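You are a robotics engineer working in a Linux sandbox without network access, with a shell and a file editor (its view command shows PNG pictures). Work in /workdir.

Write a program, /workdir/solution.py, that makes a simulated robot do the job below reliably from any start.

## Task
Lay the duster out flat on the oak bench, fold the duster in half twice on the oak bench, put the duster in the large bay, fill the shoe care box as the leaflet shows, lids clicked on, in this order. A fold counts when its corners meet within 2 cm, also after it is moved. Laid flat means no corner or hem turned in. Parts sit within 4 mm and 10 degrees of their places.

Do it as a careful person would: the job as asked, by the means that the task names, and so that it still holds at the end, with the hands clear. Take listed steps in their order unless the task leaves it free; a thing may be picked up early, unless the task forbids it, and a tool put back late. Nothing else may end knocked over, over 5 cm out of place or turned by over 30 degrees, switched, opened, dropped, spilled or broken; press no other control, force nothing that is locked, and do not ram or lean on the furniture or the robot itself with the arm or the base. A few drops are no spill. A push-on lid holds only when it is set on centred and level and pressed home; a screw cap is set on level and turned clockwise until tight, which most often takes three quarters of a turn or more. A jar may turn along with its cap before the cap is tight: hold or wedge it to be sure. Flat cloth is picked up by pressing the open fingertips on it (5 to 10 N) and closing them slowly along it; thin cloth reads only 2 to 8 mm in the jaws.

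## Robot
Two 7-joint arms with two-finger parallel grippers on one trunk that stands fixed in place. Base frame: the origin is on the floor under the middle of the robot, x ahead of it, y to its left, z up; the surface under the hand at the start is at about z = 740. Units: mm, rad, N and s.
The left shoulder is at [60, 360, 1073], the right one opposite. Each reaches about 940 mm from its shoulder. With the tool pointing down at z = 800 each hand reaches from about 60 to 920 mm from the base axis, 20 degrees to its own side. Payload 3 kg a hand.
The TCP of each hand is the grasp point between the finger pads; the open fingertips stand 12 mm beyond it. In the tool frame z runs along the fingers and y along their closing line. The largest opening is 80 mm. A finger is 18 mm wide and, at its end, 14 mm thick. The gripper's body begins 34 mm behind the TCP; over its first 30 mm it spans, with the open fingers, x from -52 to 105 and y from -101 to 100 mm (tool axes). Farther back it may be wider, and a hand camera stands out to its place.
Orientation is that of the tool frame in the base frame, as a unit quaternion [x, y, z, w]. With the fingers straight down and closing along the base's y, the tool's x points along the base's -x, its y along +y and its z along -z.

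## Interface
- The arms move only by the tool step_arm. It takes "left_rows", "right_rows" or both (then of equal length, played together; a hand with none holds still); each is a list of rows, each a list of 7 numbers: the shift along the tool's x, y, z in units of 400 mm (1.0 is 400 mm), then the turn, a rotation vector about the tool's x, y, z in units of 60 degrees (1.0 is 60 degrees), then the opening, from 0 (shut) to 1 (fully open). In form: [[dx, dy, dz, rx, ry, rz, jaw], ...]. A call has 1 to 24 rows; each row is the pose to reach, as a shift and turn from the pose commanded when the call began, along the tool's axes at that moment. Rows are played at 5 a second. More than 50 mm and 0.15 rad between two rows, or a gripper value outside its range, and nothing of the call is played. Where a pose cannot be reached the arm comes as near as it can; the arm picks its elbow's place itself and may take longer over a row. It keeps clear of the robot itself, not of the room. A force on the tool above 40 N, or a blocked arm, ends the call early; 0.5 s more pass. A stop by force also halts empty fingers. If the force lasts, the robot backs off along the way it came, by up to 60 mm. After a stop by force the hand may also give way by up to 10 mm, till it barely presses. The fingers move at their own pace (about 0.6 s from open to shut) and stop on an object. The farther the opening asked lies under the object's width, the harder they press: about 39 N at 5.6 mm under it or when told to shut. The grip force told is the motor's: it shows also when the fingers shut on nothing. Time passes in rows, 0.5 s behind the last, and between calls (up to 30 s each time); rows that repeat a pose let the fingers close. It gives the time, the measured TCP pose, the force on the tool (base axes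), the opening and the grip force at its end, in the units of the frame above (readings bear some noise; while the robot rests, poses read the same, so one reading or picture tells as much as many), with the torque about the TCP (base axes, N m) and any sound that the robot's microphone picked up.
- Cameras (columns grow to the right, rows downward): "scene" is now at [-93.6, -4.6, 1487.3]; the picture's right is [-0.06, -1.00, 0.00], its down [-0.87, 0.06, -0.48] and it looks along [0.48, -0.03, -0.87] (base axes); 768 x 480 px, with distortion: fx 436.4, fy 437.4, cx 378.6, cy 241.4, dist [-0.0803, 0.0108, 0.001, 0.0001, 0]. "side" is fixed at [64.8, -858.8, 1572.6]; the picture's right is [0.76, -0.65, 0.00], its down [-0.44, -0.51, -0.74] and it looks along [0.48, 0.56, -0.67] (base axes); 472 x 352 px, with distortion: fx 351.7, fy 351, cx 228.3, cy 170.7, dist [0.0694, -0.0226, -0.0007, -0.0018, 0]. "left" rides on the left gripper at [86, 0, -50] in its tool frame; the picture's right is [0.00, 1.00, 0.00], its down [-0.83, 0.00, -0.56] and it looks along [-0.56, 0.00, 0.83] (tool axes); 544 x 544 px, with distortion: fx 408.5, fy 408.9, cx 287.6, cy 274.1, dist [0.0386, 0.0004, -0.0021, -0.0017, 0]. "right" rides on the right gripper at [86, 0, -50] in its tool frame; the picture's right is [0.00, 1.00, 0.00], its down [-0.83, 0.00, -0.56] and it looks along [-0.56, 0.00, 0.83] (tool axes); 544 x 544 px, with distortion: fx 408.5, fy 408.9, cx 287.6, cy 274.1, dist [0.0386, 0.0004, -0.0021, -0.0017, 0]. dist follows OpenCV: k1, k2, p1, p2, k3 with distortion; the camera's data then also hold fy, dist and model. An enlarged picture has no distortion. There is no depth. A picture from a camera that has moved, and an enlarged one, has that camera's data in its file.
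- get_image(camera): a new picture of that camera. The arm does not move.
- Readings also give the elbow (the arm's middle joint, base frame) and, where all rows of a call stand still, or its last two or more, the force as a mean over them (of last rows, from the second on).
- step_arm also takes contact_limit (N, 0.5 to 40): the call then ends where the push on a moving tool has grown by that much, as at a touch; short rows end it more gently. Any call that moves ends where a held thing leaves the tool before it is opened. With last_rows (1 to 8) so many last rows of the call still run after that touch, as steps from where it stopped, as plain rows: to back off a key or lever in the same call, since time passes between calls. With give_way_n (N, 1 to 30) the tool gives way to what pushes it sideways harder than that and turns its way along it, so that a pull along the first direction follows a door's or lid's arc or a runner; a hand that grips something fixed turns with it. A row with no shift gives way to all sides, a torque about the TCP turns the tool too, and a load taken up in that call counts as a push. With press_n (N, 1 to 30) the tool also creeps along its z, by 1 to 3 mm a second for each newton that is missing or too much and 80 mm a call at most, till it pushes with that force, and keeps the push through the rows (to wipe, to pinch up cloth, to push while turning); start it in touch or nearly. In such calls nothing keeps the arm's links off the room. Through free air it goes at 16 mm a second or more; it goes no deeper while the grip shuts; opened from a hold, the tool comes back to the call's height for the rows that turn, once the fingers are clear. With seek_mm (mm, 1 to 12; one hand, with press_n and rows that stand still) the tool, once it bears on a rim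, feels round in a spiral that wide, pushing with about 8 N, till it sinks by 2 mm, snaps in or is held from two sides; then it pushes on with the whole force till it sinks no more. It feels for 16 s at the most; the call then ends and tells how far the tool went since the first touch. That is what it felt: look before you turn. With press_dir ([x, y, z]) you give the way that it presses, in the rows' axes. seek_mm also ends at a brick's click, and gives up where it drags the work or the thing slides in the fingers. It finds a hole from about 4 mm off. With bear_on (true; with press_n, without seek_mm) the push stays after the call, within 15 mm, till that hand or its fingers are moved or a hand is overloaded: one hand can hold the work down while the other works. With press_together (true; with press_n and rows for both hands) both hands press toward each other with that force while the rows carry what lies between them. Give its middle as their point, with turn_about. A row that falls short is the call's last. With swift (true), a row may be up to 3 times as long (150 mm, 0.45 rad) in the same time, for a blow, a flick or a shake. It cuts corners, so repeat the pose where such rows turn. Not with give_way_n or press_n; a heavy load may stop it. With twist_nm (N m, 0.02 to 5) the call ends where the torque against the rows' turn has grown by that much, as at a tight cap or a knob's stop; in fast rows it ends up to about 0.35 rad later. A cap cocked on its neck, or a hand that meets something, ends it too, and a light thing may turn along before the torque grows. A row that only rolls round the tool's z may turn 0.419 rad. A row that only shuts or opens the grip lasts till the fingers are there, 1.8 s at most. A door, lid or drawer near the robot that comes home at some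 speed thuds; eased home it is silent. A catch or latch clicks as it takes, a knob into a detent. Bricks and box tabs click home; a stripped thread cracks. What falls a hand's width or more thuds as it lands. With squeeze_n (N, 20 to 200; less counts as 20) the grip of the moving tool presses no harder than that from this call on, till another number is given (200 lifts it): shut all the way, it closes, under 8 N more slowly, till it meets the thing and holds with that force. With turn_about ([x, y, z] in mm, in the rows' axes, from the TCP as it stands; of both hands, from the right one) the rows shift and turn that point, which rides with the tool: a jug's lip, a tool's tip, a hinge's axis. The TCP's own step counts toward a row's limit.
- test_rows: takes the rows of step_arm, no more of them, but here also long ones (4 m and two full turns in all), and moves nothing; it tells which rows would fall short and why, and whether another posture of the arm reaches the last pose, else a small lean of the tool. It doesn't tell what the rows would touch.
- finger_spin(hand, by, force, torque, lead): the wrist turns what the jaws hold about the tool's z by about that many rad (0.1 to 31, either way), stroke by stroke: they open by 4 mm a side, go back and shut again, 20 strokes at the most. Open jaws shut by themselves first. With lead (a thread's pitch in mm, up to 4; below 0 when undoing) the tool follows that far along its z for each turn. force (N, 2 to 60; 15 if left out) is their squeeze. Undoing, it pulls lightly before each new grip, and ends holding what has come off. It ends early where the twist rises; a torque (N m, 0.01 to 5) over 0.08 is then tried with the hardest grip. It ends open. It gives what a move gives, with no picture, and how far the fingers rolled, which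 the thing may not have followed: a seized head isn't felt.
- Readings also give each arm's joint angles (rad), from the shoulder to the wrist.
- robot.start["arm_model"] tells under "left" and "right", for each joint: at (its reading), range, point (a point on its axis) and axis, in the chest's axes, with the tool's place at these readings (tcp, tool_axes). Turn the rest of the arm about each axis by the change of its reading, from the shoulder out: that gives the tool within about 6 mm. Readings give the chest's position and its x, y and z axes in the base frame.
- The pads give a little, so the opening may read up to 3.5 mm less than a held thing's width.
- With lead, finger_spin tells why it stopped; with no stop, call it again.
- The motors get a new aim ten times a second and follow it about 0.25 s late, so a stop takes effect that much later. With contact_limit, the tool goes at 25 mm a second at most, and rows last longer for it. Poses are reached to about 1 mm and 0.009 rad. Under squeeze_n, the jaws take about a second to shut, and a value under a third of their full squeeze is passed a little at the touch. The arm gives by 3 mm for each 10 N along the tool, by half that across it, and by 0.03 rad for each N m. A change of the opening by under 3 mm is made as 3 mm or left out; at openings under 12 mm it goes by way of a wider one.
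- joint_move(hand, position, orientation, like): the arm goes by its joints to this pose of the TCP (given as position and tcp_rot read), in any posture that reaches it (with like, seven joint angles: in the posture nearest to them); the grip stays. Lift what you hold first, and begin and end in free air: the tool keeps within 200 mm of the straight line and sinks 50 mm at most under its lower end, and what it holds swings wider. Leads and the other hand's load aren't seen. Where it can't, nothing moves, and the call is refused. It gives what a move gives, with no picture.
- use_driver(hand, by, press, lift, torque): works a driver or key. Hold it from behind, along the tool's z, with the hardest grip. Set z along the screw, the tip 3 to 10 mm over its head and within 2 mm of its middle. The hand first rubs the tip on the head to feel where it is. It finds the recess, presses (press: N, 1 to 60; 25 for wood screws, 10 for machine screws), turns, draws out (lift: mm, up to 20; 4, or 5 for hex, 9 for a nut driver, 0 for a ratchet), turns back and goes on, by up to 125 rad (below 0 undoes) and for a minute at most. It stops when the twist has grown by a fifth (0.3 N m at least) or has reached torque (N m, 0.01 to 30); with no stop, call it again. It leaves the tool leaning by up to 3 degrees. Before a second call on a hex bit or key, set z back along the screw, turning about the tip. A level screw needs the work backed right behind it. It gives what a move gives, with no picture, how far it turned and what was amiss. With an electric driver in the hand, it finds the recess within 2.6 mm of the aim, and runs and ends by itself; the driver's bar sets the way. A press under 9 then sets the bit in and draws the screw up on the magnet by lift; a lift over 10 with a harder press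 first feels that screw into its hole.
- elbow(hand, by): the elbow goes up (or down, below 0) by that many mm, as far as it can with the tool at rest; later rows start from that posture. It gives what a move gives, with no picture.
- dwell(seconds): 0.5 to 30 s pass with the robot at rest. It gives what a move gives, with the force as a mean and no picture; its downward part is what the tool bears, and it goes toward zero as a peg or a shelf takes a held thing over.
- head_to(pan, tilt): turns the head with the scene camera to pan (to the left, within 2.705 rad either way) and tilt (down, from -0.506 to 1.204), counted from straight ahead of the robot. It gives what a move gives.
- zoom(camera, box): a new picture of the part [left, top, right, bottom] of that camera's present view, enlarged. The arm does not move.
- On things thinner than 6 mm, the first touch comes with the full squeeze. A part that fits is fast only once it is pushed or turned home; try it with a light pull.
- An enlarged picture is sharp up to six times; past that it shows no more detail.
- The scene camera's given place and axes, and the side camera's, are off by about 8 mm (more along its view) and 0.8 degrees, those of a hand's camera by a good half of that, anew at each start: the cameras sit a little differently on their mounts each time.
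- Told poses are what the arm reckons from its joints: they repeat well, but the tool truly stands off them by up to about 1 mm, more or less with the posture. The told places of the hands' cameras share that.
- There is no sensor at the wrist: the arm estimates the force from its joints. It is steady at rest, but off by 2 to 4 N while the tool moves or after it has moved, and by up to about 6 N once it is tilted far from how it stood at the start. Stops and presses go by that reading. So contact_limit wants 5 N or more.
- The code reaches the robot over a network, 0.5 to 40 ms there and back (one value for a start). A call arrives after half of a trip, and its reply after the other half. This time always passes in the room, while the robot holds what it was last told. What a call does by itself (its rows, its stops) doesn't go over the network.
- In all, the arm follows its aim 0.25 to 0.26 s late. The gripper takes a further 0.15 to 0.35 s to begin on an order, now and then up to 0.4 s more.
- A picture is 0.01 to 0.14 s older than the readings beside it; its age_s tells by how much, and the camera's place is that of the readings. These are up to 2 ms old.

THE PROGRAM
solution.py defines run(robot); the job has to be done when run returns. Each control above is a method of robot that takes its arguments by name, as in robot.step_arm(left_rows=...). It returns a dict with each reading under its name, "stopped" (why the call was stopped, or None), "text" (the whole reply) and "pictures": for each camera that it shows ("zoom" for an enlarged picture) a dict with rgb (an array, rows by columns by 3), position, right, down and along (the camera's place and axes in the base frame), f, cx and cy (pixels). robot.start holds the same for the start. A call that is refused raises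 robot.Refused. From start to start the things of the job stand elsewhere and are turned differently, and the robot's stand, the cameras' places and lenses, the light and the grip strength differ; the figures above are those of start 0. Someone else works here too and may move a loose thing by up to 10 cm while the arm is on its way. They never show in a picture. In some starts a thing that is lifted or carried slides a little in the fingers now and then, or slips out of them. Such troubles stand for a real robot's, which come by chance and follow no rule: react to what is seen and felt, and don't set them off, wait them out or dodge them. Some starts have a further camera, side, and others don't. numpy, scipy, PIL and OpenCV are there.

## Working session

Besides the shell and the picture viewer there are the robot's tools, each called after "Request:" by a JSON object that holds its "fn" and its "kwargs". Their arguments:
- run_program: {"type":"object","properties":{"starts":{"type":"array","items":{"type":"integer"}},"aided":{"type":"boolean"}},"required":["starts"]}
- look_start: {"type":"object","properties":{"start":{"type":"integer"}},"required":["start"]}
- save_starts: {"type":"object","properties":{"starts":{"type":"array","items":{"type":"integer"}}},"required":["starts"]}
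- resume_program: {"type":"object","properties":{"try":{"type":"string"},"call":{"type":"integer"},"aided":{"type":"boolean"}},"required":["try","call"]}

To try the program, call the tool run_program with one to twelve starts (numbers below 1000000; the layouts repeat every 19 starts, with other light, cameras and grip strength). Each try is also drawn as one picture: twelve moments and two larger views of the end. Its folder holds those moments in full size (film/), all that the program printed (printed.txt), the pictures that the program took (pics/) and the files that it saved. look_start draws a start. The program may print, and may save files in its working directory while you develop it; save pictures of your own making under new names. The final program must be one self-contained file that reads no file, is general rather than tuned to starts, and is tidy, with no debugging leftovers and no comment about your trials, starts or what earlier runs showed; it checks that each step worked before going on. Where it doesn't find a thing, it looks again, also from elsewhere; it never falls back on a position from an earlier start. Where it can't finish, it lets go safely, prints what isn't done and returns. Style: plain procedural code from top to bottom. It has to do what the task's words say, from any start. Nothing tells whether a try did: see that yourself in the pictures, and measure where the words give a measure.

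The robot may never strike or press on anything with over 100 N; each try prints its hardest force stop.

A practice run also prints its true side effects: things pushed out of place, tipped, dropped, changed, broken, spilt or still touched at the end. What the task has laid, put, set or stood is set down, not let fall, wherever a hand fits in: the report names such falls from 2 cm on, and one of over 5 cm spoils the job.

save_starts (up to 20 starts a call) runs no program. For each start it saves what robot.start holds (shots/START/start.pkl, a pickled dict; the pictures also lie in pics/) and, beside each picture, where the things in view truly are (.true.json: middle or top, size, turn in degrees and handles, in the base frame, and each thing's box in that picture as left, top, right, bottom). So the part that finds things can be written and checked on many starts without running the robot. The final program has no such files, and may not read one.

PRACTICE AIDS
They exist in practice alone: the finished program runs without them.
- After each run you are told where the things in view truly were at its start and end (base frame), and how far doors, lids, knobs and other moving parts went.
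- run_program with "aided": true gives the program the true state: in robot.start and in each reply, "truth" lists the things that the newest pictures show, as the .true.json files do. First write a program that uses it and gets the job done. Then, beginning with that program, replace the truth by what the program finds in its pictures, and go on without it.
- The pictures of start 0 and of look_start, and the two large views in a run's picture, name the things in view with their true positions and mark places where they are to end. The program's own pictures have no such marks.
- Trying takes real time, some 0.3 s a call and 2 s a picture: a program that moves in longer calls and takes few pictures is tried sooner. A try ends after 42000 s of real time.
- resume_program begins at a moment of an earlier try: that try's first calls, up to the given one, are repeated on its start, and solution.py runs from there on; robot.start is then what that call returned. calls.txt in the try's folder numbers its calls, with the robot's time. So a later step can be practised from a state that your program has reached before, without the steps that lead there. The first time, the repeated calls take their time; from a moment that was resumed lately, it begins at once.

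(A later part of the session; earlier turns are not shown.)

```bash
cd /workdir && cat src/c_find.py
```

```text
# ---------------------------------------------------------------- the things

# The box in its own frame: x runs from the large bay to the trough, z counts from the bench.
WELLS = np.array([[72, y, 16] for y in (66, 0, -66)], float)
HOLES = np.array([[134, y, 36] for y in (83, -83)], float)
TROUGH = np.array([134, 0, 8], float)
BAY = np.array([-62, 0, 8], float)
TRAY, TRAY_FLOOR = (240, 300), 5
BOX_RIM = np.vstack([frame(-160, 160, -105, 105, 36, 40), frame(31, 114, -105, 105, 36, 40)])
WELL = ring(26.6, 0)
HOLE = np.vstack([ring(16.8, 0), ring(7.4, 0)])

# A part's pose is that of the middle of its top. The fingers open to 'jaw', reach 'depth' down from the top and
# shut on 'width'. 'carried' and 'seated' are the top's height over the bench on its way and in the box.
# A part looks the same after a turn by 'period'. A fallen dauber's pose is that of its head, facing from its stem.
PARTS = {
    'tin': SimpleNamespace(height=21, width=51, jaw=63, depth=10, carried=67, seated=29, period=0,
                           edges=np.vstack([ring(23.3, 0), ring(25.1, 0)])),
    'lid': SimpleNamespace(height=10, width=55, jaw=67, depth=8, carried=64, seated=31.5, period=0,
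                           edges=np.vstack([ring(18.3, 0), ring(21, 0), ring(27.3, 0)])),
    'brush': SimpleNamespace(height=37, width=38, jaw=52, depth=13, carried=83, seated=45, period=180, edges=np.vstack(
        [stroke((-53, y, -3), (53, y, -3), 20) for y in (-18.5, 18.5)]
        + [stroke((x, -13, -3), (x, 13, -3), 12) for x in (-59, 59)])),
    'dauber': SimpleNamespace(height=90, width=26, jaw=42, depth=22, carried=136, seated=98, period=0, edges=np.vstack(
        [ring(13.2, 0)] + [stroke((0, y, -2), (0, y, -10), 4) for y in (-13.3, 13.3)]
        + [stroke((0, y, -21), (0, y, -28), 4) for y in (-13.1, 13.1)]
        + [stroke((0, y, -44), (0, y, -60), 8) for y in (-6.8, 6.8)])),
    'fallen dauber': SimpleNamespace(height=26, width=26, jaw=38, depth=19, carried=72, period=360),
}


def edges_of(kind, pic, pose):
    """A part's edge model; that of a fallen dauber depends on the side from which it is seen."""
    if kind != 'fallen dauber':
        return PARTS[kind].edges
    axis = np.array([0.997, 0, 0.075])
    across = np.cross(axis, placed(pic['at'] - pose[:3], [0, 0, 0, -pose[3]])[0])
    across /= np.linalg.norm(across)
    toward = np.cross(across, axis)
    sides = [stroke(a * axis + r * across, b * axis + r * across, n)
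             for a, b, radius, n in ((8, -18, 13, 8), (-24, -77, 7, 10)) for r in (radius, -radius)]
    rims = [[*(x * axis + r * (np.cos(a) * across + np.sin(a) * toward)), *(np.cos(a) * toward - np.sin(a) * across)]
            for x, r in ((10, 13.2), (-10, 12.5), (-80, 7)) for a in np.linspace(0.6, 2.54, 6)]
    return np.vstack(sides + [rims]) - [0, 0, 13, 0, 0, 0]


def from_box(points):
    """Points in the box's own frame."""
    return placed(np.reshape(points, (-1, 3)) - now.box[:3], [0, 0, 0, -now.box[3]]).reshape(np.shape(points))


def home(name):
    """The pose in the box that a part of a kind and a colour is to have."""
    kind, colour = name
    place = TROUGH if kind == 'brush' else (now.holes if kind == 'dauber' else now.wells)[colour]
    return np.r_[placed(at(place, PARTS[kind].seated), now.box)[0], now.box[3] + 90]


def box_marks():
    """The round edges that the box shows as it is filled by now, each with its place in the box."""
    wells = {tuple(p[:2]): (WELL, p) for p in WELLS}
    for kind, colour in now.stowed:
        if kind in ('tin', 'lid'):
            p = now.wells[colour]
            wells[tuple(p[:2])] = (PARTS[kind].edges, at(p, PARTS[kind].seated))
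    return list(wells.values()) + [(HOLE, p) for p in HOLES]


def box_edges():
    return np.vstack([model + [*p, 0, 0, 0] for model, p in box_marks()])


def floor_at(p):
    """How high above the bench a part at this place stands."""
    x, y, _ = from_box(p[:3])
    if abs(x) < 160 and abs(y) < 105:
        return WELLS[0, 2] if x > 31 else BAY[2] + 4
    return TRAY_FLOOR * (cv2.pointPolygonTest(now.tray[:, :2].astype(np.float32), (float(p[0]), float(p[1])), False) > 0)


def at_height(eye, pose, z):
    """The pose at another height that looks the same from a camera's place."""
    return np.r_[pose[:3] + (pose[:3] - eye) * (z - pose[2]) / (pose[2] - eye[2]), pose[3]]


def brush_likeness(pic, poses):
    """How much the picture shows a wooden back over black bristles at each pose."""
    back = tones_at(pic, placed(plane(-48, 49, -8, 9, 0, 16).reshape(-1, 3), poses))
    sides = frame(-50, 50, -13, 13, -29, 5)
    points = placed(sides[:, :3], poses)
    shown = np.maximum((placed(np.cross(sides[:, 3:], UP), poses, 0) * (pic['at'] - points)).sum(-1), 0) ** 2
    black = (shown * (tones_at(pic, points)[..., 0] < -1.2)).sum(-1) / (shown.sum(-1) + 1e-6)
    return black * ((back[..., 0] > -0.9) & (back[..., 1] > -0.08)).mean(-1)


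def head_likeness(pic, poses, colour):
    """How much the picture shows a black or cream patch of the size of a fallen dauber's head at each pose."""
    shares = []
    for points in (np.vstack([ring(3, -13, n=4), ring(8, -13, n=12)]), ring(28, -13, n=16)):
        bright, red, yellow = np.moveaxis(tones_at(pic, placed(points[:, :3], poses)), -1, 0)
        shares.append(((bright < -0.9 if colour == 'black' else bright > -0.05) & (red + 0.5 * yellow < -0.1)).mean(-1))
    return shares[0] * (1 - shares[1])


def before_leaflet(poses):
    if now.leaflet is None:
        return True
    return (poses[..., 0] < now.leaflet[0] + 5) | (np.abs(poses[..., 1] - now.leaflet[1]) > 230)


def spot_fallen(pic, colour, centre, reach, floor):
    """Likely poses of a fallen dauber near a place, with their agreement."""
    poses = grid([*centre[:2], BENCH + floor + 26, 0], [reach, reach, 0, 0], [3, 3, 1, 1])[:, :, 0, 0]
    heads = ndimage.uniform_filter(head_likeness(pic, poses, colour) * before_leaflet(poses), 3)
    peaks = (heads == ndimage.maximum_filter(heads, 9)) & (heads > 0.45)
    found = []
    for head in poses[peaks][np.argsort(-heads[peaks])[:6]]:
        fits = [fit(pic, edges_of('fallen dauber', pic, pose), pose, (5, 5, 0, 7))
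                for pose in head + np.outer(np.arange(-180, 180, 15), [0, 0, 0, 1])]
        found.append(max(fits, key=lambda one: one[1]))
    return found


def spot(pic, kind, centre, reach, floor):
    """Likely poses of a kind of part that stands on a floor near a place, best first, with their agreement."""
    part, k = PARTS[kind], pixels_per_mm(pic, centre)
    step = 3.0 if part.period else 2.0
    poses = grid([*centre[:2], BENCH + floor + part.height, 0], [reach, reach, 0, part.period / 2], [step, step, 1, 6])[:, :, 0]
    if kind == 'dauber':
        poses[..., 3] = np.degrees(np.arctan2(poses[..., 1] - pic['at'][1], poses[..., 0] - pic['at'][0]))
    scores = agreement(pic, part.edges[::2], poses, max(1.0, 0.45 * step * k)) * before_leaflet(poses)
    if kind == 'brush':
        likely = scores >= np.partition(scores.ravel(), -20000)[-20000]
        scores[likely] *= brush_likeness(pic, poses[likely])
        scores[~likely] = 0
    best = np.argwhere(scores == ndimage.maximum_filter(scores, (5, 5, 5)))
    fits = [fit(pic, part.edges, poses[tuple(i)], (2, 2, 0, min(4, part.period)))
            for i in sorted(best, key=lambda i: -scores[tuple(i)])[:12] if scores[tuple(i)] > 0.6 * scores.max()]
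    found = []
    for pose, score in sorted(fits, key=lambda f: -f[1]):
        if kind == 'tin' and fit(pic, PARTS['lid'].edges, at_height(pic['at'], pose, pose[2] - 11), (6, 6, 0, 0))[1] > score:
            continue
        if all(apart(pose, other) > 0.8 * part.width for other, _ in found):
            found.append((pose, score))
    return found


def spot_box(pic, centre, reach):
    """The box's pose, from its three wells and two holes, and its agreement."""
    blur = max(1.0, pixels_per_mm(pic, centre))
    places = grid([*centre[:2], BENCH, 0], [reach, reach, 0, 0], [2, 2, 1, 1])[:, :, 0, 0]
    maps = [(agreement(pic, model[::len(model) // 32], places + [0, 0, p[2], 0], blur).astype(np.float32), p)
            for model, p in box_marks()]
    best = (-np.inf, None)
    for yaw in range(-180, 180, 2):
        total = 0
        for scores, p in maps:
            dx, dy, _ = placed(p - WELLS[1], [0, 0, 0, yaw])[0] / 2
            total = total + cv2.warpAffine(scores, np.float32([[1, 0, -dy], [0, 1, -dx]]), scores.shape[::-1])
        if total.max() > best[0]:
            best = (total.max(), np.r_[places.reshape(-1, 4)[total.argmax(), :3] - WELLS[1, 0] * unit(yaw), yaw])
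    return fit(pic, box_edges(), best[1], (5, 5, 0, 2))


def find_box():
    """Notes anew where the box stands, unless that is where it stood."""
    for pic in views(now.box, 260):
        box, score = fit(pic, box_edges(), now.box, (4, 4, 0, 2))
        if score < 0.5:
            note_keep('b', pic)
            box, score = max((box, score), spot_box(pic, now.box, 220), key=lambda found: found[1])
        if score < 0.55 or apart(box, now.box) > 2: note('box?', box - now.box, score)
        if score > 0.35:
            now.box = box if apart(box, now.box) > 3 or abs(box[3] - now.box[3]) > 1.5 else now.box
            return
    raise Stuck('the box is not in sight')


def shade(pic, pose, radius):
    """The tones of a round patch of a thing's top."""
    return np.median(tones_at(pic, placed(np.vstack([ring(radius, 0), ring(radius / 2, 0)])[:, :3], pose)), axis=0)


def colour_names(shades):
    """Names for two or three things of one kind, of which one is black, one cream and the third brown."""
    order = list(range(len(shades)))
    names = {order.pop(int(np.argmax([s[1] for s in shades]))): 'brown'} if len(shades) == 3 else {}
    names.update(zip(sorted(order, key=lambda i: shades[i][0]), ('black', 'cream')))
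    return [names[i] for i in range(len(shades))]


def colour_of(pic, kind, pose):
    bright, red, yellow = shade(pic, pose, 0.3 * PARTS[kind].width)
    return 'brown' if kind == 'brush' or red + 0.5 * yellow > -0.13 else 'cream' if bright > 0.22 else 'black'


def largest_patch(mask):
    labels, count = ndimage.label(mask)
    return labels == 1 + np.bincount(labels.ravel(), minlength=count + 2)[1:].argmax()


def find_tray():
    """Points along the rim of the green tray."""
    points = plane(300, 950, -50, 750, BENCH + 10, 2)
    bright, red, yellow = np.moveaxis(ndimage.median_filter(tones_at(now.view, points), (3, 3, 1)), -1, 0)
    greens = [largest_patch(ndimage.binary_opening((red < -least) & (yellow - red > least / 2) & (bright > -1.2)))
              for least in (0.15, 0.11, 0.08, 0.05)]
    shapes = [cv2.minAreaRect(points[green][:, :2].astype(np.float32)) for green in greens if green.sum() > 3500]
    if not shapes:
        raise Stuck('the tray is not in sight')
    (x, y), (a, b), yaw = min(shapes, key=lambda shape: np.abs(np.sort(shape[1]) - TRAY).sum())
    return placed(frame(2 - a / 2, a / 2 - 2, 2 - b / 2, b / 2 - 2, 12, 50)[:, :3], [x, y, BENCH, yaw])


def find_edge():
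    """How far ahead the bench begins: where the oak ends on the way from the tray to the robot."""
    points = plane(120, now.tray[:, 0].mean(), -220, 160, BENCH, 2)
    bright, red, yellow = np.moveaxis(tones_at(now.view, points), -1, 0)
    oak = ((bright > -0.45) & (red > -0.1) & (yellow > -0.2)).mean(1)
    rise = np.convolve(oak, np.r_[np.ones(5), -np.ones(5)] / 5, 'valid')
    edges = np.flatnonzero((rise > 0.5) & (rise == ndimage.maximum_filter1d(rise, 11)))
    if not len(edges):
        raise Stuck("the bench's edge is not in sight")
    return points[edges[-1] + 5, 0, 0]


def find_leaflet():
    """The front of the white leaflet's foot, half way along it."""
    points = plane(now.edge + 280, now.edge + 700, -560, 460, BENCH, 2)
    bright, red, yellow = np.moveaxis(ndimage.median_filter(tones_at(now.view, points), (3, 3, 1)), -1, 0)
    for least in (0.12, 0.08, 0.2):
        white = (bright > -0.7) & (red + yellow < -least) & (yellow - red < 0.04)
        white = largest_patch(ndimage.binary_opening(ndimage.binary_closing(white, iterations=2), iterations=3))
        columns = np.flatnonzero(white.sum(0) > 10)
        if 160 < len(columns) < 280:
            foot = points[white.argmax(0)[columns], columns]
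            return np.array([np.percentile(foot[:, 0], 10) - 1, foot[:, 1].mean(), BENCH])
    if now.leaflet is None:
        raise Stuck('the leaflet is not in sight')
    return now.leaflet


def solve_mount(pics, marks, seen, loose):
    """The camera's mount, and the marks' places (trusted to 'loose' mm), that best explain where they were seen."""
    def misses(x):
        moved = marks + x[6:].reshape(-1, 3)
        cameras = [aligned(pic, x[:6]) for pic in pics]
        errors = [(project(cameras[i], moved[j]) - uv) / pixels_per_mm(cameras[i], moved[j]) for i, j, uv in seen]
        return np.r_[np.ravel(errors) / 0.2, x[:3] / 8, x[3:6] / 0.015, (moved - marks).ravel() / np.tile([loose, loose, 0.3], len(marks))]

    scale = np.r_[1, 1, 1, 0.003, 0.003, 0.003, np.ones(marks.size)]
    result = least_squares(misses, np.zeros(6 + marks.size), loss='soft_l1', x_scale=scale)
    note('mount', result.x[:3], np.degrees(result.x[3:6]) * 10, len(seen), 'err', 20 * np.abs(result.fun[:2 * len(seen)]).mean())
    return result.x[:6], marks + result.x[6:].reshape(-1, 3)


def sightings(pics, marks, models, reach, least=0.5):
    """(picture, mark, pixel) for each round mark that a picture shows near where it is expected."""
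    seen = []
    for i, pic in enumerate(pics):
        for j, (mark, model) in enumerate(zip(marks, models)):
            if in_view(pic, model[:, :3] + mark).mean() > 0.8:
                pose, score = fit(pic, model, np.r_[mark, 0], (reach, reach, 0, 0))
                if score > least:
                    seen.append((i, j, project(pic, pose[:3])))
    return seen


def calibrate(hand, pics, marks, models):
    """Sets a hand camera's mount from its views of round marks, and gives the marks' true places."""
    shifts = grid([0, 0, 0, 0], [50, 50, 0, 0], [2, 2, 1, 1]).reshape(-1, 4)
    whole = np.vstack([model[::2] + [*mark, 0, 0, 0] for mark, model in zip(marks, models)])
    marks = marks + shifts[agreement(pics[0], whole, shifts, 2.0).argmax(), :3]
    for reach, least in ((16, 0.27), (5, 0.4), (2, 0.5)):
        seen = sightings([aligned(pic, now.mount[hand]) for pic in pics], marks, models, reach, least)
        if len({i for i, _, _ in seen}) < 3 or len(seen) < 10:
            raise Stuck('the %s camera does not show enough to be calibrated' % hand)
        now.mount[hand], marks = solve_mount(pics, marks, seen, 10)
    return marks


def find_parts(pic, kind, count, centre):
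    found = spot(pic, kind, centre, 190, TRAY_FLOOR)
    note('spot', kind, [int(100 * s) for _, s in found[:count + 1]])
    if len(found) < count or found[count - 1][1] < 0.35:
        raise Stuck('not every %s is in sight' % kind)
    return [pose for pose, _ in found[:count]]


def look_at_bench():
    """Notes anew where the tray, the leaflet and the box stand."""
    now.view = picture('scene')
    now.tray, now.leaflet = find_tray(), find_leaflet()
    find_box()


def find_part(name, taken):
    """Looks all round the place where a part was last, but not at places taken; a dauber may stand or have fallen."""
    colour, last = name[1], now.parts[name]
    kind = 'dauber' if 'dauber' in name[0] else name[0]
    for pic, reach, least in zip(views(last, 210), (150, 230, 150), (0.47, 0.4, 0.36)):
        found = [(score + 0.1, kind, pose) for pose, score in spot(pic, kind, last, reach, floor_at(last))
                 if score > least and colour_of(pic, kind, pose) == colour]
        if kind == 'dauber':
            found += [(score, 'fallen dauber', pose) for pose, score in spot_fallen(pic, colour, last, reach, floor_at(last))
                      if score > least - 0.04]
        found = sorted((one for one in found if all(apart(one[2], p) > 15 for p in taken)), key=lambda one: -one[0])
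        note('search', name, last, found[:2], [truth(kind, pose) for _, kind, pose in found[:1]])
        note_keep('p', dict(pic, last=last, colour=colour, kind=kind))
        if found:
            _, kind, pose = found[0]
            del now.parts[name]
            now.parts[kind, colour] = at_height(pic['at'], pose, BENCH + floor_at(pose) + PARTS[kind].height)
            now.seen_from[kind, colour] = pic['at']
            return


def look_around():
    """Notes anew where everything stands that someone may have moved."""
    park(*HANDS)
    look_at_bench()
    pic = close_up(now.tray.mean(0), 200)
    lost = []
    for name, pose in now.parts.items():
        pose, score = fit(pic, edges_of(name[0], pic, pose), pose, (2, 2, 0, 0))
        if score < 0.47 or colour_of(pic, name[0], pose) != name[1]:
            note('doubt', name, score, shade(pic, pose, 10))
            lost.append(name)
    for i, name in enumerate(lost):
        find_part(name, [pose for other, pose in now.parts.items() if other[0] == name[0] and other not in lost[i:]])


def survey(pan, tilt):
    """Calibrates the three cameras on the tins, the lids and the box, and notes where everything stands."""
    park(*HANDS)
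    now.reading = now.robot.head_to(pan=pan, tilt=tilt)
    now.view = picture('scene')
    centre = find_tray().mean(0)
    views = [close_up(centre, 200), close_up([600, -370], 300)]
    rounds = find_parts(views[0], 'tin', 3, centre) + find_parts(views[0], 'lid', 3, centre)
    box, score = spot_box(views[1], [650, -370, BENCH], 260)
    note('box', box, score)
    if score < 0.35:
        raise Stuck('the box is not in sight')
    marks = {'left': np.array(rounds)[:, :3], 'right': placed(np.vstack([WELLS, HOLES]), box)}
    models = {'left': [PARTS['tin'].edges] * 3 + [PARTS['lid'].edges] * 3, 'right': [WELL] * 3 + [HOLE] * 2}
    rough = np.vstack([marks[hand] for hand in HANDS])

    # Turning each hand about its own upright axis, at two heights, shows where that axis lies in its pictures.
    pics = {hand: [] for hand in HANDS}
    for height, heading in ((270, 0), (270, -75), (145, -75), (145, 0), (145, 75), (270, 75)):
        over = {'left': marks['left'].mean(0), 'right': marks['right'][1]}
        travel({hand: [(at(over[hand], BENCH + height), facing(heading), 80)] for hand in HANDS})
        for hand in HANDS:
            pics[hand].append(picture(hand))
    for hand in HANDS:
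        marks[hand] = calibrate(hand, pics[hand], marks[hand], models[hand])
    park(*HANDS)
    seen = [(int(j >= 6), j, project(views[int(j >= 6)], mark)) for j, mark in enumerate(rough)]
    seen[6:] = [(1, 6 + j, uv) for _, j, uv in sightings(views[1:], rough[6:], models['right'], 2)]
    now.mount['scene'], _ = solve_mount(views, np.vstack([marks[hand] for hand in HANDS]), seen, 0.7)

    now.view = picture('scene')
    now.tray = find_tray()
    now.edge = find_edge()
    now.leaflet = find_leaflet()
    now.duster = np.array([now.edge + 200, now.leaflet[1], BENCH])
    shades = {hand: [] for hand in HANDS}
    for hand in HANDS:
        for j, mark in enumerate(marks[hand]):
            looks = [aligned(pic, now.mount[hand]) for pic in pics[hand][:2] + pics[hand][-1:]]
            shades[hand].append(min((shade(pic, np.r_[mark, 0], 14) for pic in looks if in_view(pic, mark, 30)),
                                    key=lambda s: s[0]))
    yaw = bearing(marks['right'][3] - marks['right'][4]) - 90
    now.box = np.r_[at(marks['right'].mean(0) - placed(np.vstack([WELLS, HOLES]), [0, 0, 0, yaw]).mean(0), BENCH), yaw]
    now.wells = dict(zip(colour_names(shades['right'][:3]), WELLS))
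    now.holes = dict(zip(colour_names(shades['right'][3:]), HOLES))
    now.parts, now.seen_from = {}, {}
    for kind, some in (('tin', slice(0, 3)), ('lid', slice(3, 6))):
        for colour, mark in zip(colour_names(shades['left'][some]), marks['left'][some]):
            now.parts[kind, colour] = np.r_[mark, 0]
    view = close_up(now.tray.mean(0), 200)
    now.parts['brush', 'brown'] = find_parts(view, 'brush', 1, now.tray.mean(0))[0]
    daubers = find_parts(view, 'dauber', 2, now.tray.mean(0))
    for colour, pose in zip(colour_names([shade(view, pose, 9) for pose in daubers]), daubers):
        now.parts['dauber', colour] = pose
    note('found', now.box, list(now.wells), list(now.holes), {k: v.round(1).tolist() for k, v in now.parts.items()})
```

```bash
cd /workdir && for r in 080 081 082; do grep -h -E "V |@|hang|clamped|regrip" runs/${r}_start517/log.txt | cut -c1-170; done; cat src/d_outline.py | sed -n 95,171p
```

```text
0|0 V 1
7|155 clamped left 3.8
13|161 clamped right 4.9
16|163 hang [T[-29,-17,66],3[-6,-32,56],2[-1,-26,58],B[9,-26,60]]
0|0 V 0
7|155 clamped left 3.8
13|162 clamped right 4.9
16|166 hang [T[-9,-23,62],3[22,-29,53],2[22,-21,55],B[37,-21,60]]
18|170 @landed SPREAD 16/16[[-12,-1,-1],[2,4,3],[2,6,2]] z742
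21|180 regrip 6.6
24|184 @regripped SPREAD 16/16[[-12,-1,-1],[2,5,3],[2,6,1]] z742
26|186 @free SPREAD 19/19[[-12,-1,-1],[5,7,3],[3,6,1]] z742
0|0 V 1
7|156 clamped left 3.8
13|167 clamped right 4.5
16|172 hang [T[-8,-23,58],3[10,-29,44],2[18,-24,50],B[32,-29,59]]
18|176 @landed SPREAD 16/16[[-15,-5,-1],[-5,-2,2],[-1,1,2]] z742
21|181 regrip 4.2
24|184 @regripped SPREAD 17/16[[-16,-4,-1],[-5,0,4],[-2,1,2]] z742
26|190 @free SPREAD 16/16[[-15,-4,-1],[-1,2,5],[-1,0,1]] z742
    p = crossing(*((line[0], unit(way)) for line, way in zip(lines, ways)))
    note_corner(hand, p)
    return p if in_view(pic, p, 14) else None


def tips(rim):
    """An outline's points that may be corners, with the bearings of their hems and how far from square they are."""
    ahead, behind = np.roll(rim, -14, 0) - rim, rim - np.roll(rim, 14, 0)
    bend = np.degrees(np.arctan2(np.cross(behind, ahead)[:, 2], (behind * ahead).sum(1)))
    found = []
    for i in np.flatnonzero((bend > 50) & (bend == ndimage.maximum_filter1d(bend, 25, mode='wrap'))):
        sides = [np.take(rim, i + way * np.arange(4, 26), 0, mode='wrap') for way in (1, -1)]
        lines = [line_through(side) for side in sides]
        angle = wrap(bearing(lines[1][1]) - bearing(lines[0][1]), 180)
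        if 35 < angle < 135 and apart(crossing(*lines), rim[i]) < 7:
            crooked = sum(np.abs(np.cross(side - p, way)[:, 2]).mean() for side, (p, way) in zip(sides, lines))
            found.append(SimpleNamespace(
                at=crossing(*lines), hems=[bearing(way) for _, way in lines], inward=bearing(lines[0][1]) + angle / 2,
                flaw=abs(angle - 90) / 15 + 2 * crooked + apart(crossing(*lines), rim[i]) / 2))
    return found


def sheet(rim, yaw=0.0):
    """An outline as four straight sides, anticlockwise from the near right corner for one who faces along yaw.

    Gives the corners, the sides' lengths and how far the outline strays from them; None if it has no such sides.
    """
    middle, size, turn = cv2.minAreaRect(rim[:, :2].astype(np.float32))
    yaw = wrap(turn, yaw, 90)
    size = np.array(size[::-1] if round((yaw - turn) / 90) % 2 else size)
    rough = placed(np.c_[size / 2 * [[-1, -1], [1, -1], [1, 1], [-1, 1]], np.zeros(4)], [*middle, rim[0, 2], yaw])
    lines = [hem(rim, rough[i], yaw + 90 * i, 0.12 * size[i % 2], 0.88 * size[i % 2]) for i in range(4)]
    if any(line is None for line in lines):
        return None
    corners = np.array([crossing(lines[i - 1], lines[i]) for i in range(4)])
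    inside = np.min([np.cross(way, rim - p)[:, 2] for p, way in lines], axis=0)
    return SimpleNamespace(
        corners=corners, middle=corners.mean(0), stray=float(np.abs(inside).max()),
        sides=np.array([apart(corners[i], corners[i - 3]) for i in range(4)]),
        yaw=yaw + np.mean([wrap(bearing(way) - yaw - 90 * i) for i, (_, way) in enumerate(lines)]))


def look_at_duster(z=2.0):
    """A picture and the duster's outline in it, looked for where it was last and then all round."""
    for pic, reach in zip(views(now.duster, 240), (240, 330, 330)):
        rim = outline(pic, now.duster, reach, z)
        note_keep('s', pic)
        if rim is not None and np.abs(rim - now.duster)[:, :2].max() < reach - 4:
            now.duster = (rim.min(0) + rim.max(0)) / 2
            return pic, rim
    raise Stuck('the duster is not in sight')


def folded_as(length, width, z, yaw=0.0):
    """The duster's four sides if it lies on the bench as a rectangle of about this size and height; else None."""
    look_at_bench()
    pic, rim = look_at_duster(z)
    for rim in (rim, outline(pic, now.duster, 240, z, strict=True)):
        shape = None if rim is None else sheet(rim, yaw)
        note_sheet(shape)
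        if shape and np.abs(shape.sides - [length, width] * 2).max() < 3 + 4 * z and shape.stray < 9 + 2 * z:
            return shape
    return None


def duster_in_bay():
    """Whether the duster shows as a small square within the bay's walls."""
    bay = placed(BAY, now.box)[0]
    for pic in views(bay, 240):
        rim = outline(pic, bay, 220, 16, strict=True, beside_box=False)
        note_keep('s', pic)
        if rim is not None:
            rim = from_box(rim) - BAY
            note('bay', _cloth(), rim.min(0)[:2], rim.max(0)[:2])
            if (np.abs(rim[:, :2]) < [102, 108]).all() and np.ptp(rim[:, :2], axis=0).min() > 115:
                return True
    return False
```

```bash
cd /workdir && python3 tmp/g2.py 071 | cut -c1-250; cat tmp/g2.py | head -50
```

```text
532 0 L[-1,7,12] R[1,4,6] | LAN:19 [-18,-7],[-4,-5],[-7,-8] | pr4.2 | REG:20 [-20,-1],[-6,-2],[-8,-5] | LAN:21 [-21,1],[-7,-2],[-9,-4] | S22 [-20,-8],[-5,-4],[-6,-8] y205 | p5.1 | bay8 [-6,-2],[-4,-5],[-5,-7] | PRINT All done.
533 1 L[5,11,12] R[-1,-3,1] | LAN:15 [-2,-1],[9,4],[10,8] | pr6.8 | REG:9 [-4,0],[3,0],[4,4] | LAN:9 [-4,2],[2,1],[4,3] | S9 [-3,0],[3,1],[4,5] y202 | p4.1 | bay5 [3,1],[4,2],[2,4] | PRINT All done.
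534 2 L[3,9,11] R[0,-4,2] | LAN:13 [-7,-1],[3,2],[4,6] | pr4.3 | REG:14 [-8,1],[2,3],[5,5] | LAN:14 [-9,2],[3,3],[5,5] | S14 [-9,-2],[3,4],[3,7] y202 | p5.1 | bay8 [-4,1],[-2,2],[1,6] | PRINT Stopped: the cream tin does not go into its place | PRINT 
535 3 L[6,17,13] R[5,0,3] | LAN:15 [-13,-1],[-12,-6],[1,0] | pr3.4 | REG:17 [-13,2],[-13,-3],[2,1] | LAN:17 [-13,2],[-15,-3],[1,0] | S17 [-13,0],[-14,-5],[1,0] y189 | p4.7 | bay22 [-12,1],[-19,-9],[-1,0] | PRINT All done.
536 4 L[5,11,13] R[-2,-4,0] | LAN:21 [-13,-5],[-11,-5],[0,12] | pr3.6 | REG:21 [-14,-4],[-11,-4],[1,11] | LAN:21 [-14,-1],[-11,-1],[3,12] | S21 [-14,-3],[-11,-3],[1,12] y189 | p1.9 | bay23 [-14,-5],[-15,-6],[1,11] | PRINT Stopped: the brown lid does 
537 5 L[5,6,12] R[1,-1,1] | LAN:37 [-10,0],[10,13],[21,20] | pr4.8 | REG:37 [-10,1],[11,13],[24,15] | LAN:37 [-12,1],[6,12],[22,16] | S38 [-12,-4],[1,13],[16,21] y197 | p3.1 | bay21 [-2,0],[4,15],[9,18] | PRINT All done.
538 6 L[-2,2,12] R[4,-15,0] | LAN:26 [-12,-4],[-9,-8],[7,12] | pr3.9 | REG:25 [-13,-3],[-7,-5],[8,11] | LAN:25 [-13,-2],[-7,-4],[8,11] | S26 [-13,-6],[-6,-5],[6,12] y191 | p3.4 | bay15 [-3,-2],[-4,-2],[5,10] | PRINT Stopped: the brown brush does not 
539 7 L[2,10,12] R[-1,-1,1] | LAN:9 [-3,2],[4,-1],[5,2] | pr6.8 | REG:8 [-5,3],[0,-1],[1,1] | LAN:7 [-3,3],[-1,-2],[1,0] | S7 [-4,3],[0,-1],[1,1] y200 | p4.4 | bay9 [1,5],[-1,-3],[0,0] | PRINT All done.
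541 8 L[6,10,4] R[2,1,2] | LAN:16 [-6,5],[-5,-5],[9,2] | pr3.8 | REG:17 [-7,5],[-4,-2],[10,2] | LAN:18 [-9,5],[-6,-2],[9,2] | S18 [-10,3],[-5,-3],[8,4] y192 | p4.1 | bay12 [-5,1],[-6,-4],[5,2] | PRINT All done.
543 9 L[5,11,13] R[1,-5,0] | LAN:23 [-14,-8],[-9,-7],[3,7] | pr6.3 | REG:23 [-15,-6],[-9,-5],[4,7] | LAN:21 [-14,-6],[-10,-4],[3,7] | S21 [-14,-6],[-11,-5],[3,7] y181 | p0.00 | p0.00 | p0.00 | p3.1 | bay33 [-4,2],[-25,-13],[2,6] | PRINT All done.
544 10 L[8,16,13] R[1,-2,1] | LAN:26 [-3,10],[-10,-15],[-2,-5] | pr7.8 | REG:30 [-4,8],[-15,-20],[-2,-7] | LAN:32 [2,9],[-25,-7],[-7,-4] | S29 [-4,8],[-14,-18],[-3,-7] y212 | p3.5 | bay24 [2,9],[-7,-13],[-2,-5] | PRINT All done.
547 11 L[5,16,14] R[2,1,2] | LAN:41 [1,7],[12,17],[28,30] | pr5.4 | REG:41 [2,7],[18,18],[33,25] | LAN:42 [2,6],[19,17],[35,23] | S41 [1,6],[16,20],[31,27] y189 | p3.0 | bay37 [2,6],[3,13],[19,31] | PRINT All done.
import re, glob, sys, json, numpy as np
for r in sys.argv[1:]:
  for i, d in enumerate(sorted(glob.glob('/workdir/runs/%s_start*' % r))):
    t = open(d + '/log.txt').read()
    ev = []
    for l in t.split('\n'):
        m = re.search(r'FOLD1 (L\S* R\[[^]]*\])', l)
        if m:
            if ev and ev[-1].startswith('L['): ev.pop()
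            ev.append(m.group(1))
        m = re.search(r'(bay )?SPREAD (\d+)/\d+(\[\[.*?\]\])', l)
        if m:
            tag = re.search(r'@(\w+)', l)
            e = ('bay' if m.group(1) else tag.group(1)[:3].upper() + ':' if tag else 'S') + m.group(2) + ' ' + str(np.array(json.loads(m.group(3)))[:, :2].tolist()).replace(' ', '')[1:-1]
            if not m.group(1) and not tag: e += ' y' + l.rstrip(']').split(',')[-1]
            if not (ev and ev[-1][0] == e[0] and not tag): ev.append(e)
        m = re.search(r'(hang2?|single) \[(T.*)\]', l)
        if m and '-v' in sys.argv: ev.append(m.group(1) + ' ' + m.group(2))
        m = re.search(r'pinched \[\[right,\S*,([\d.]+)\]\]|regrip ([\d.]+)', l)
        if m and ev: ev.append('p' + (m.group(1) or 'r' + m.group(2)))
        if 'PRINT' in l or 'trouble' in l or 'Traceback' in l: ev.append(l.split(' ', 1)[-1][:70])
    print(d[-3:], i, ' | '.join(ev)[:400])
```

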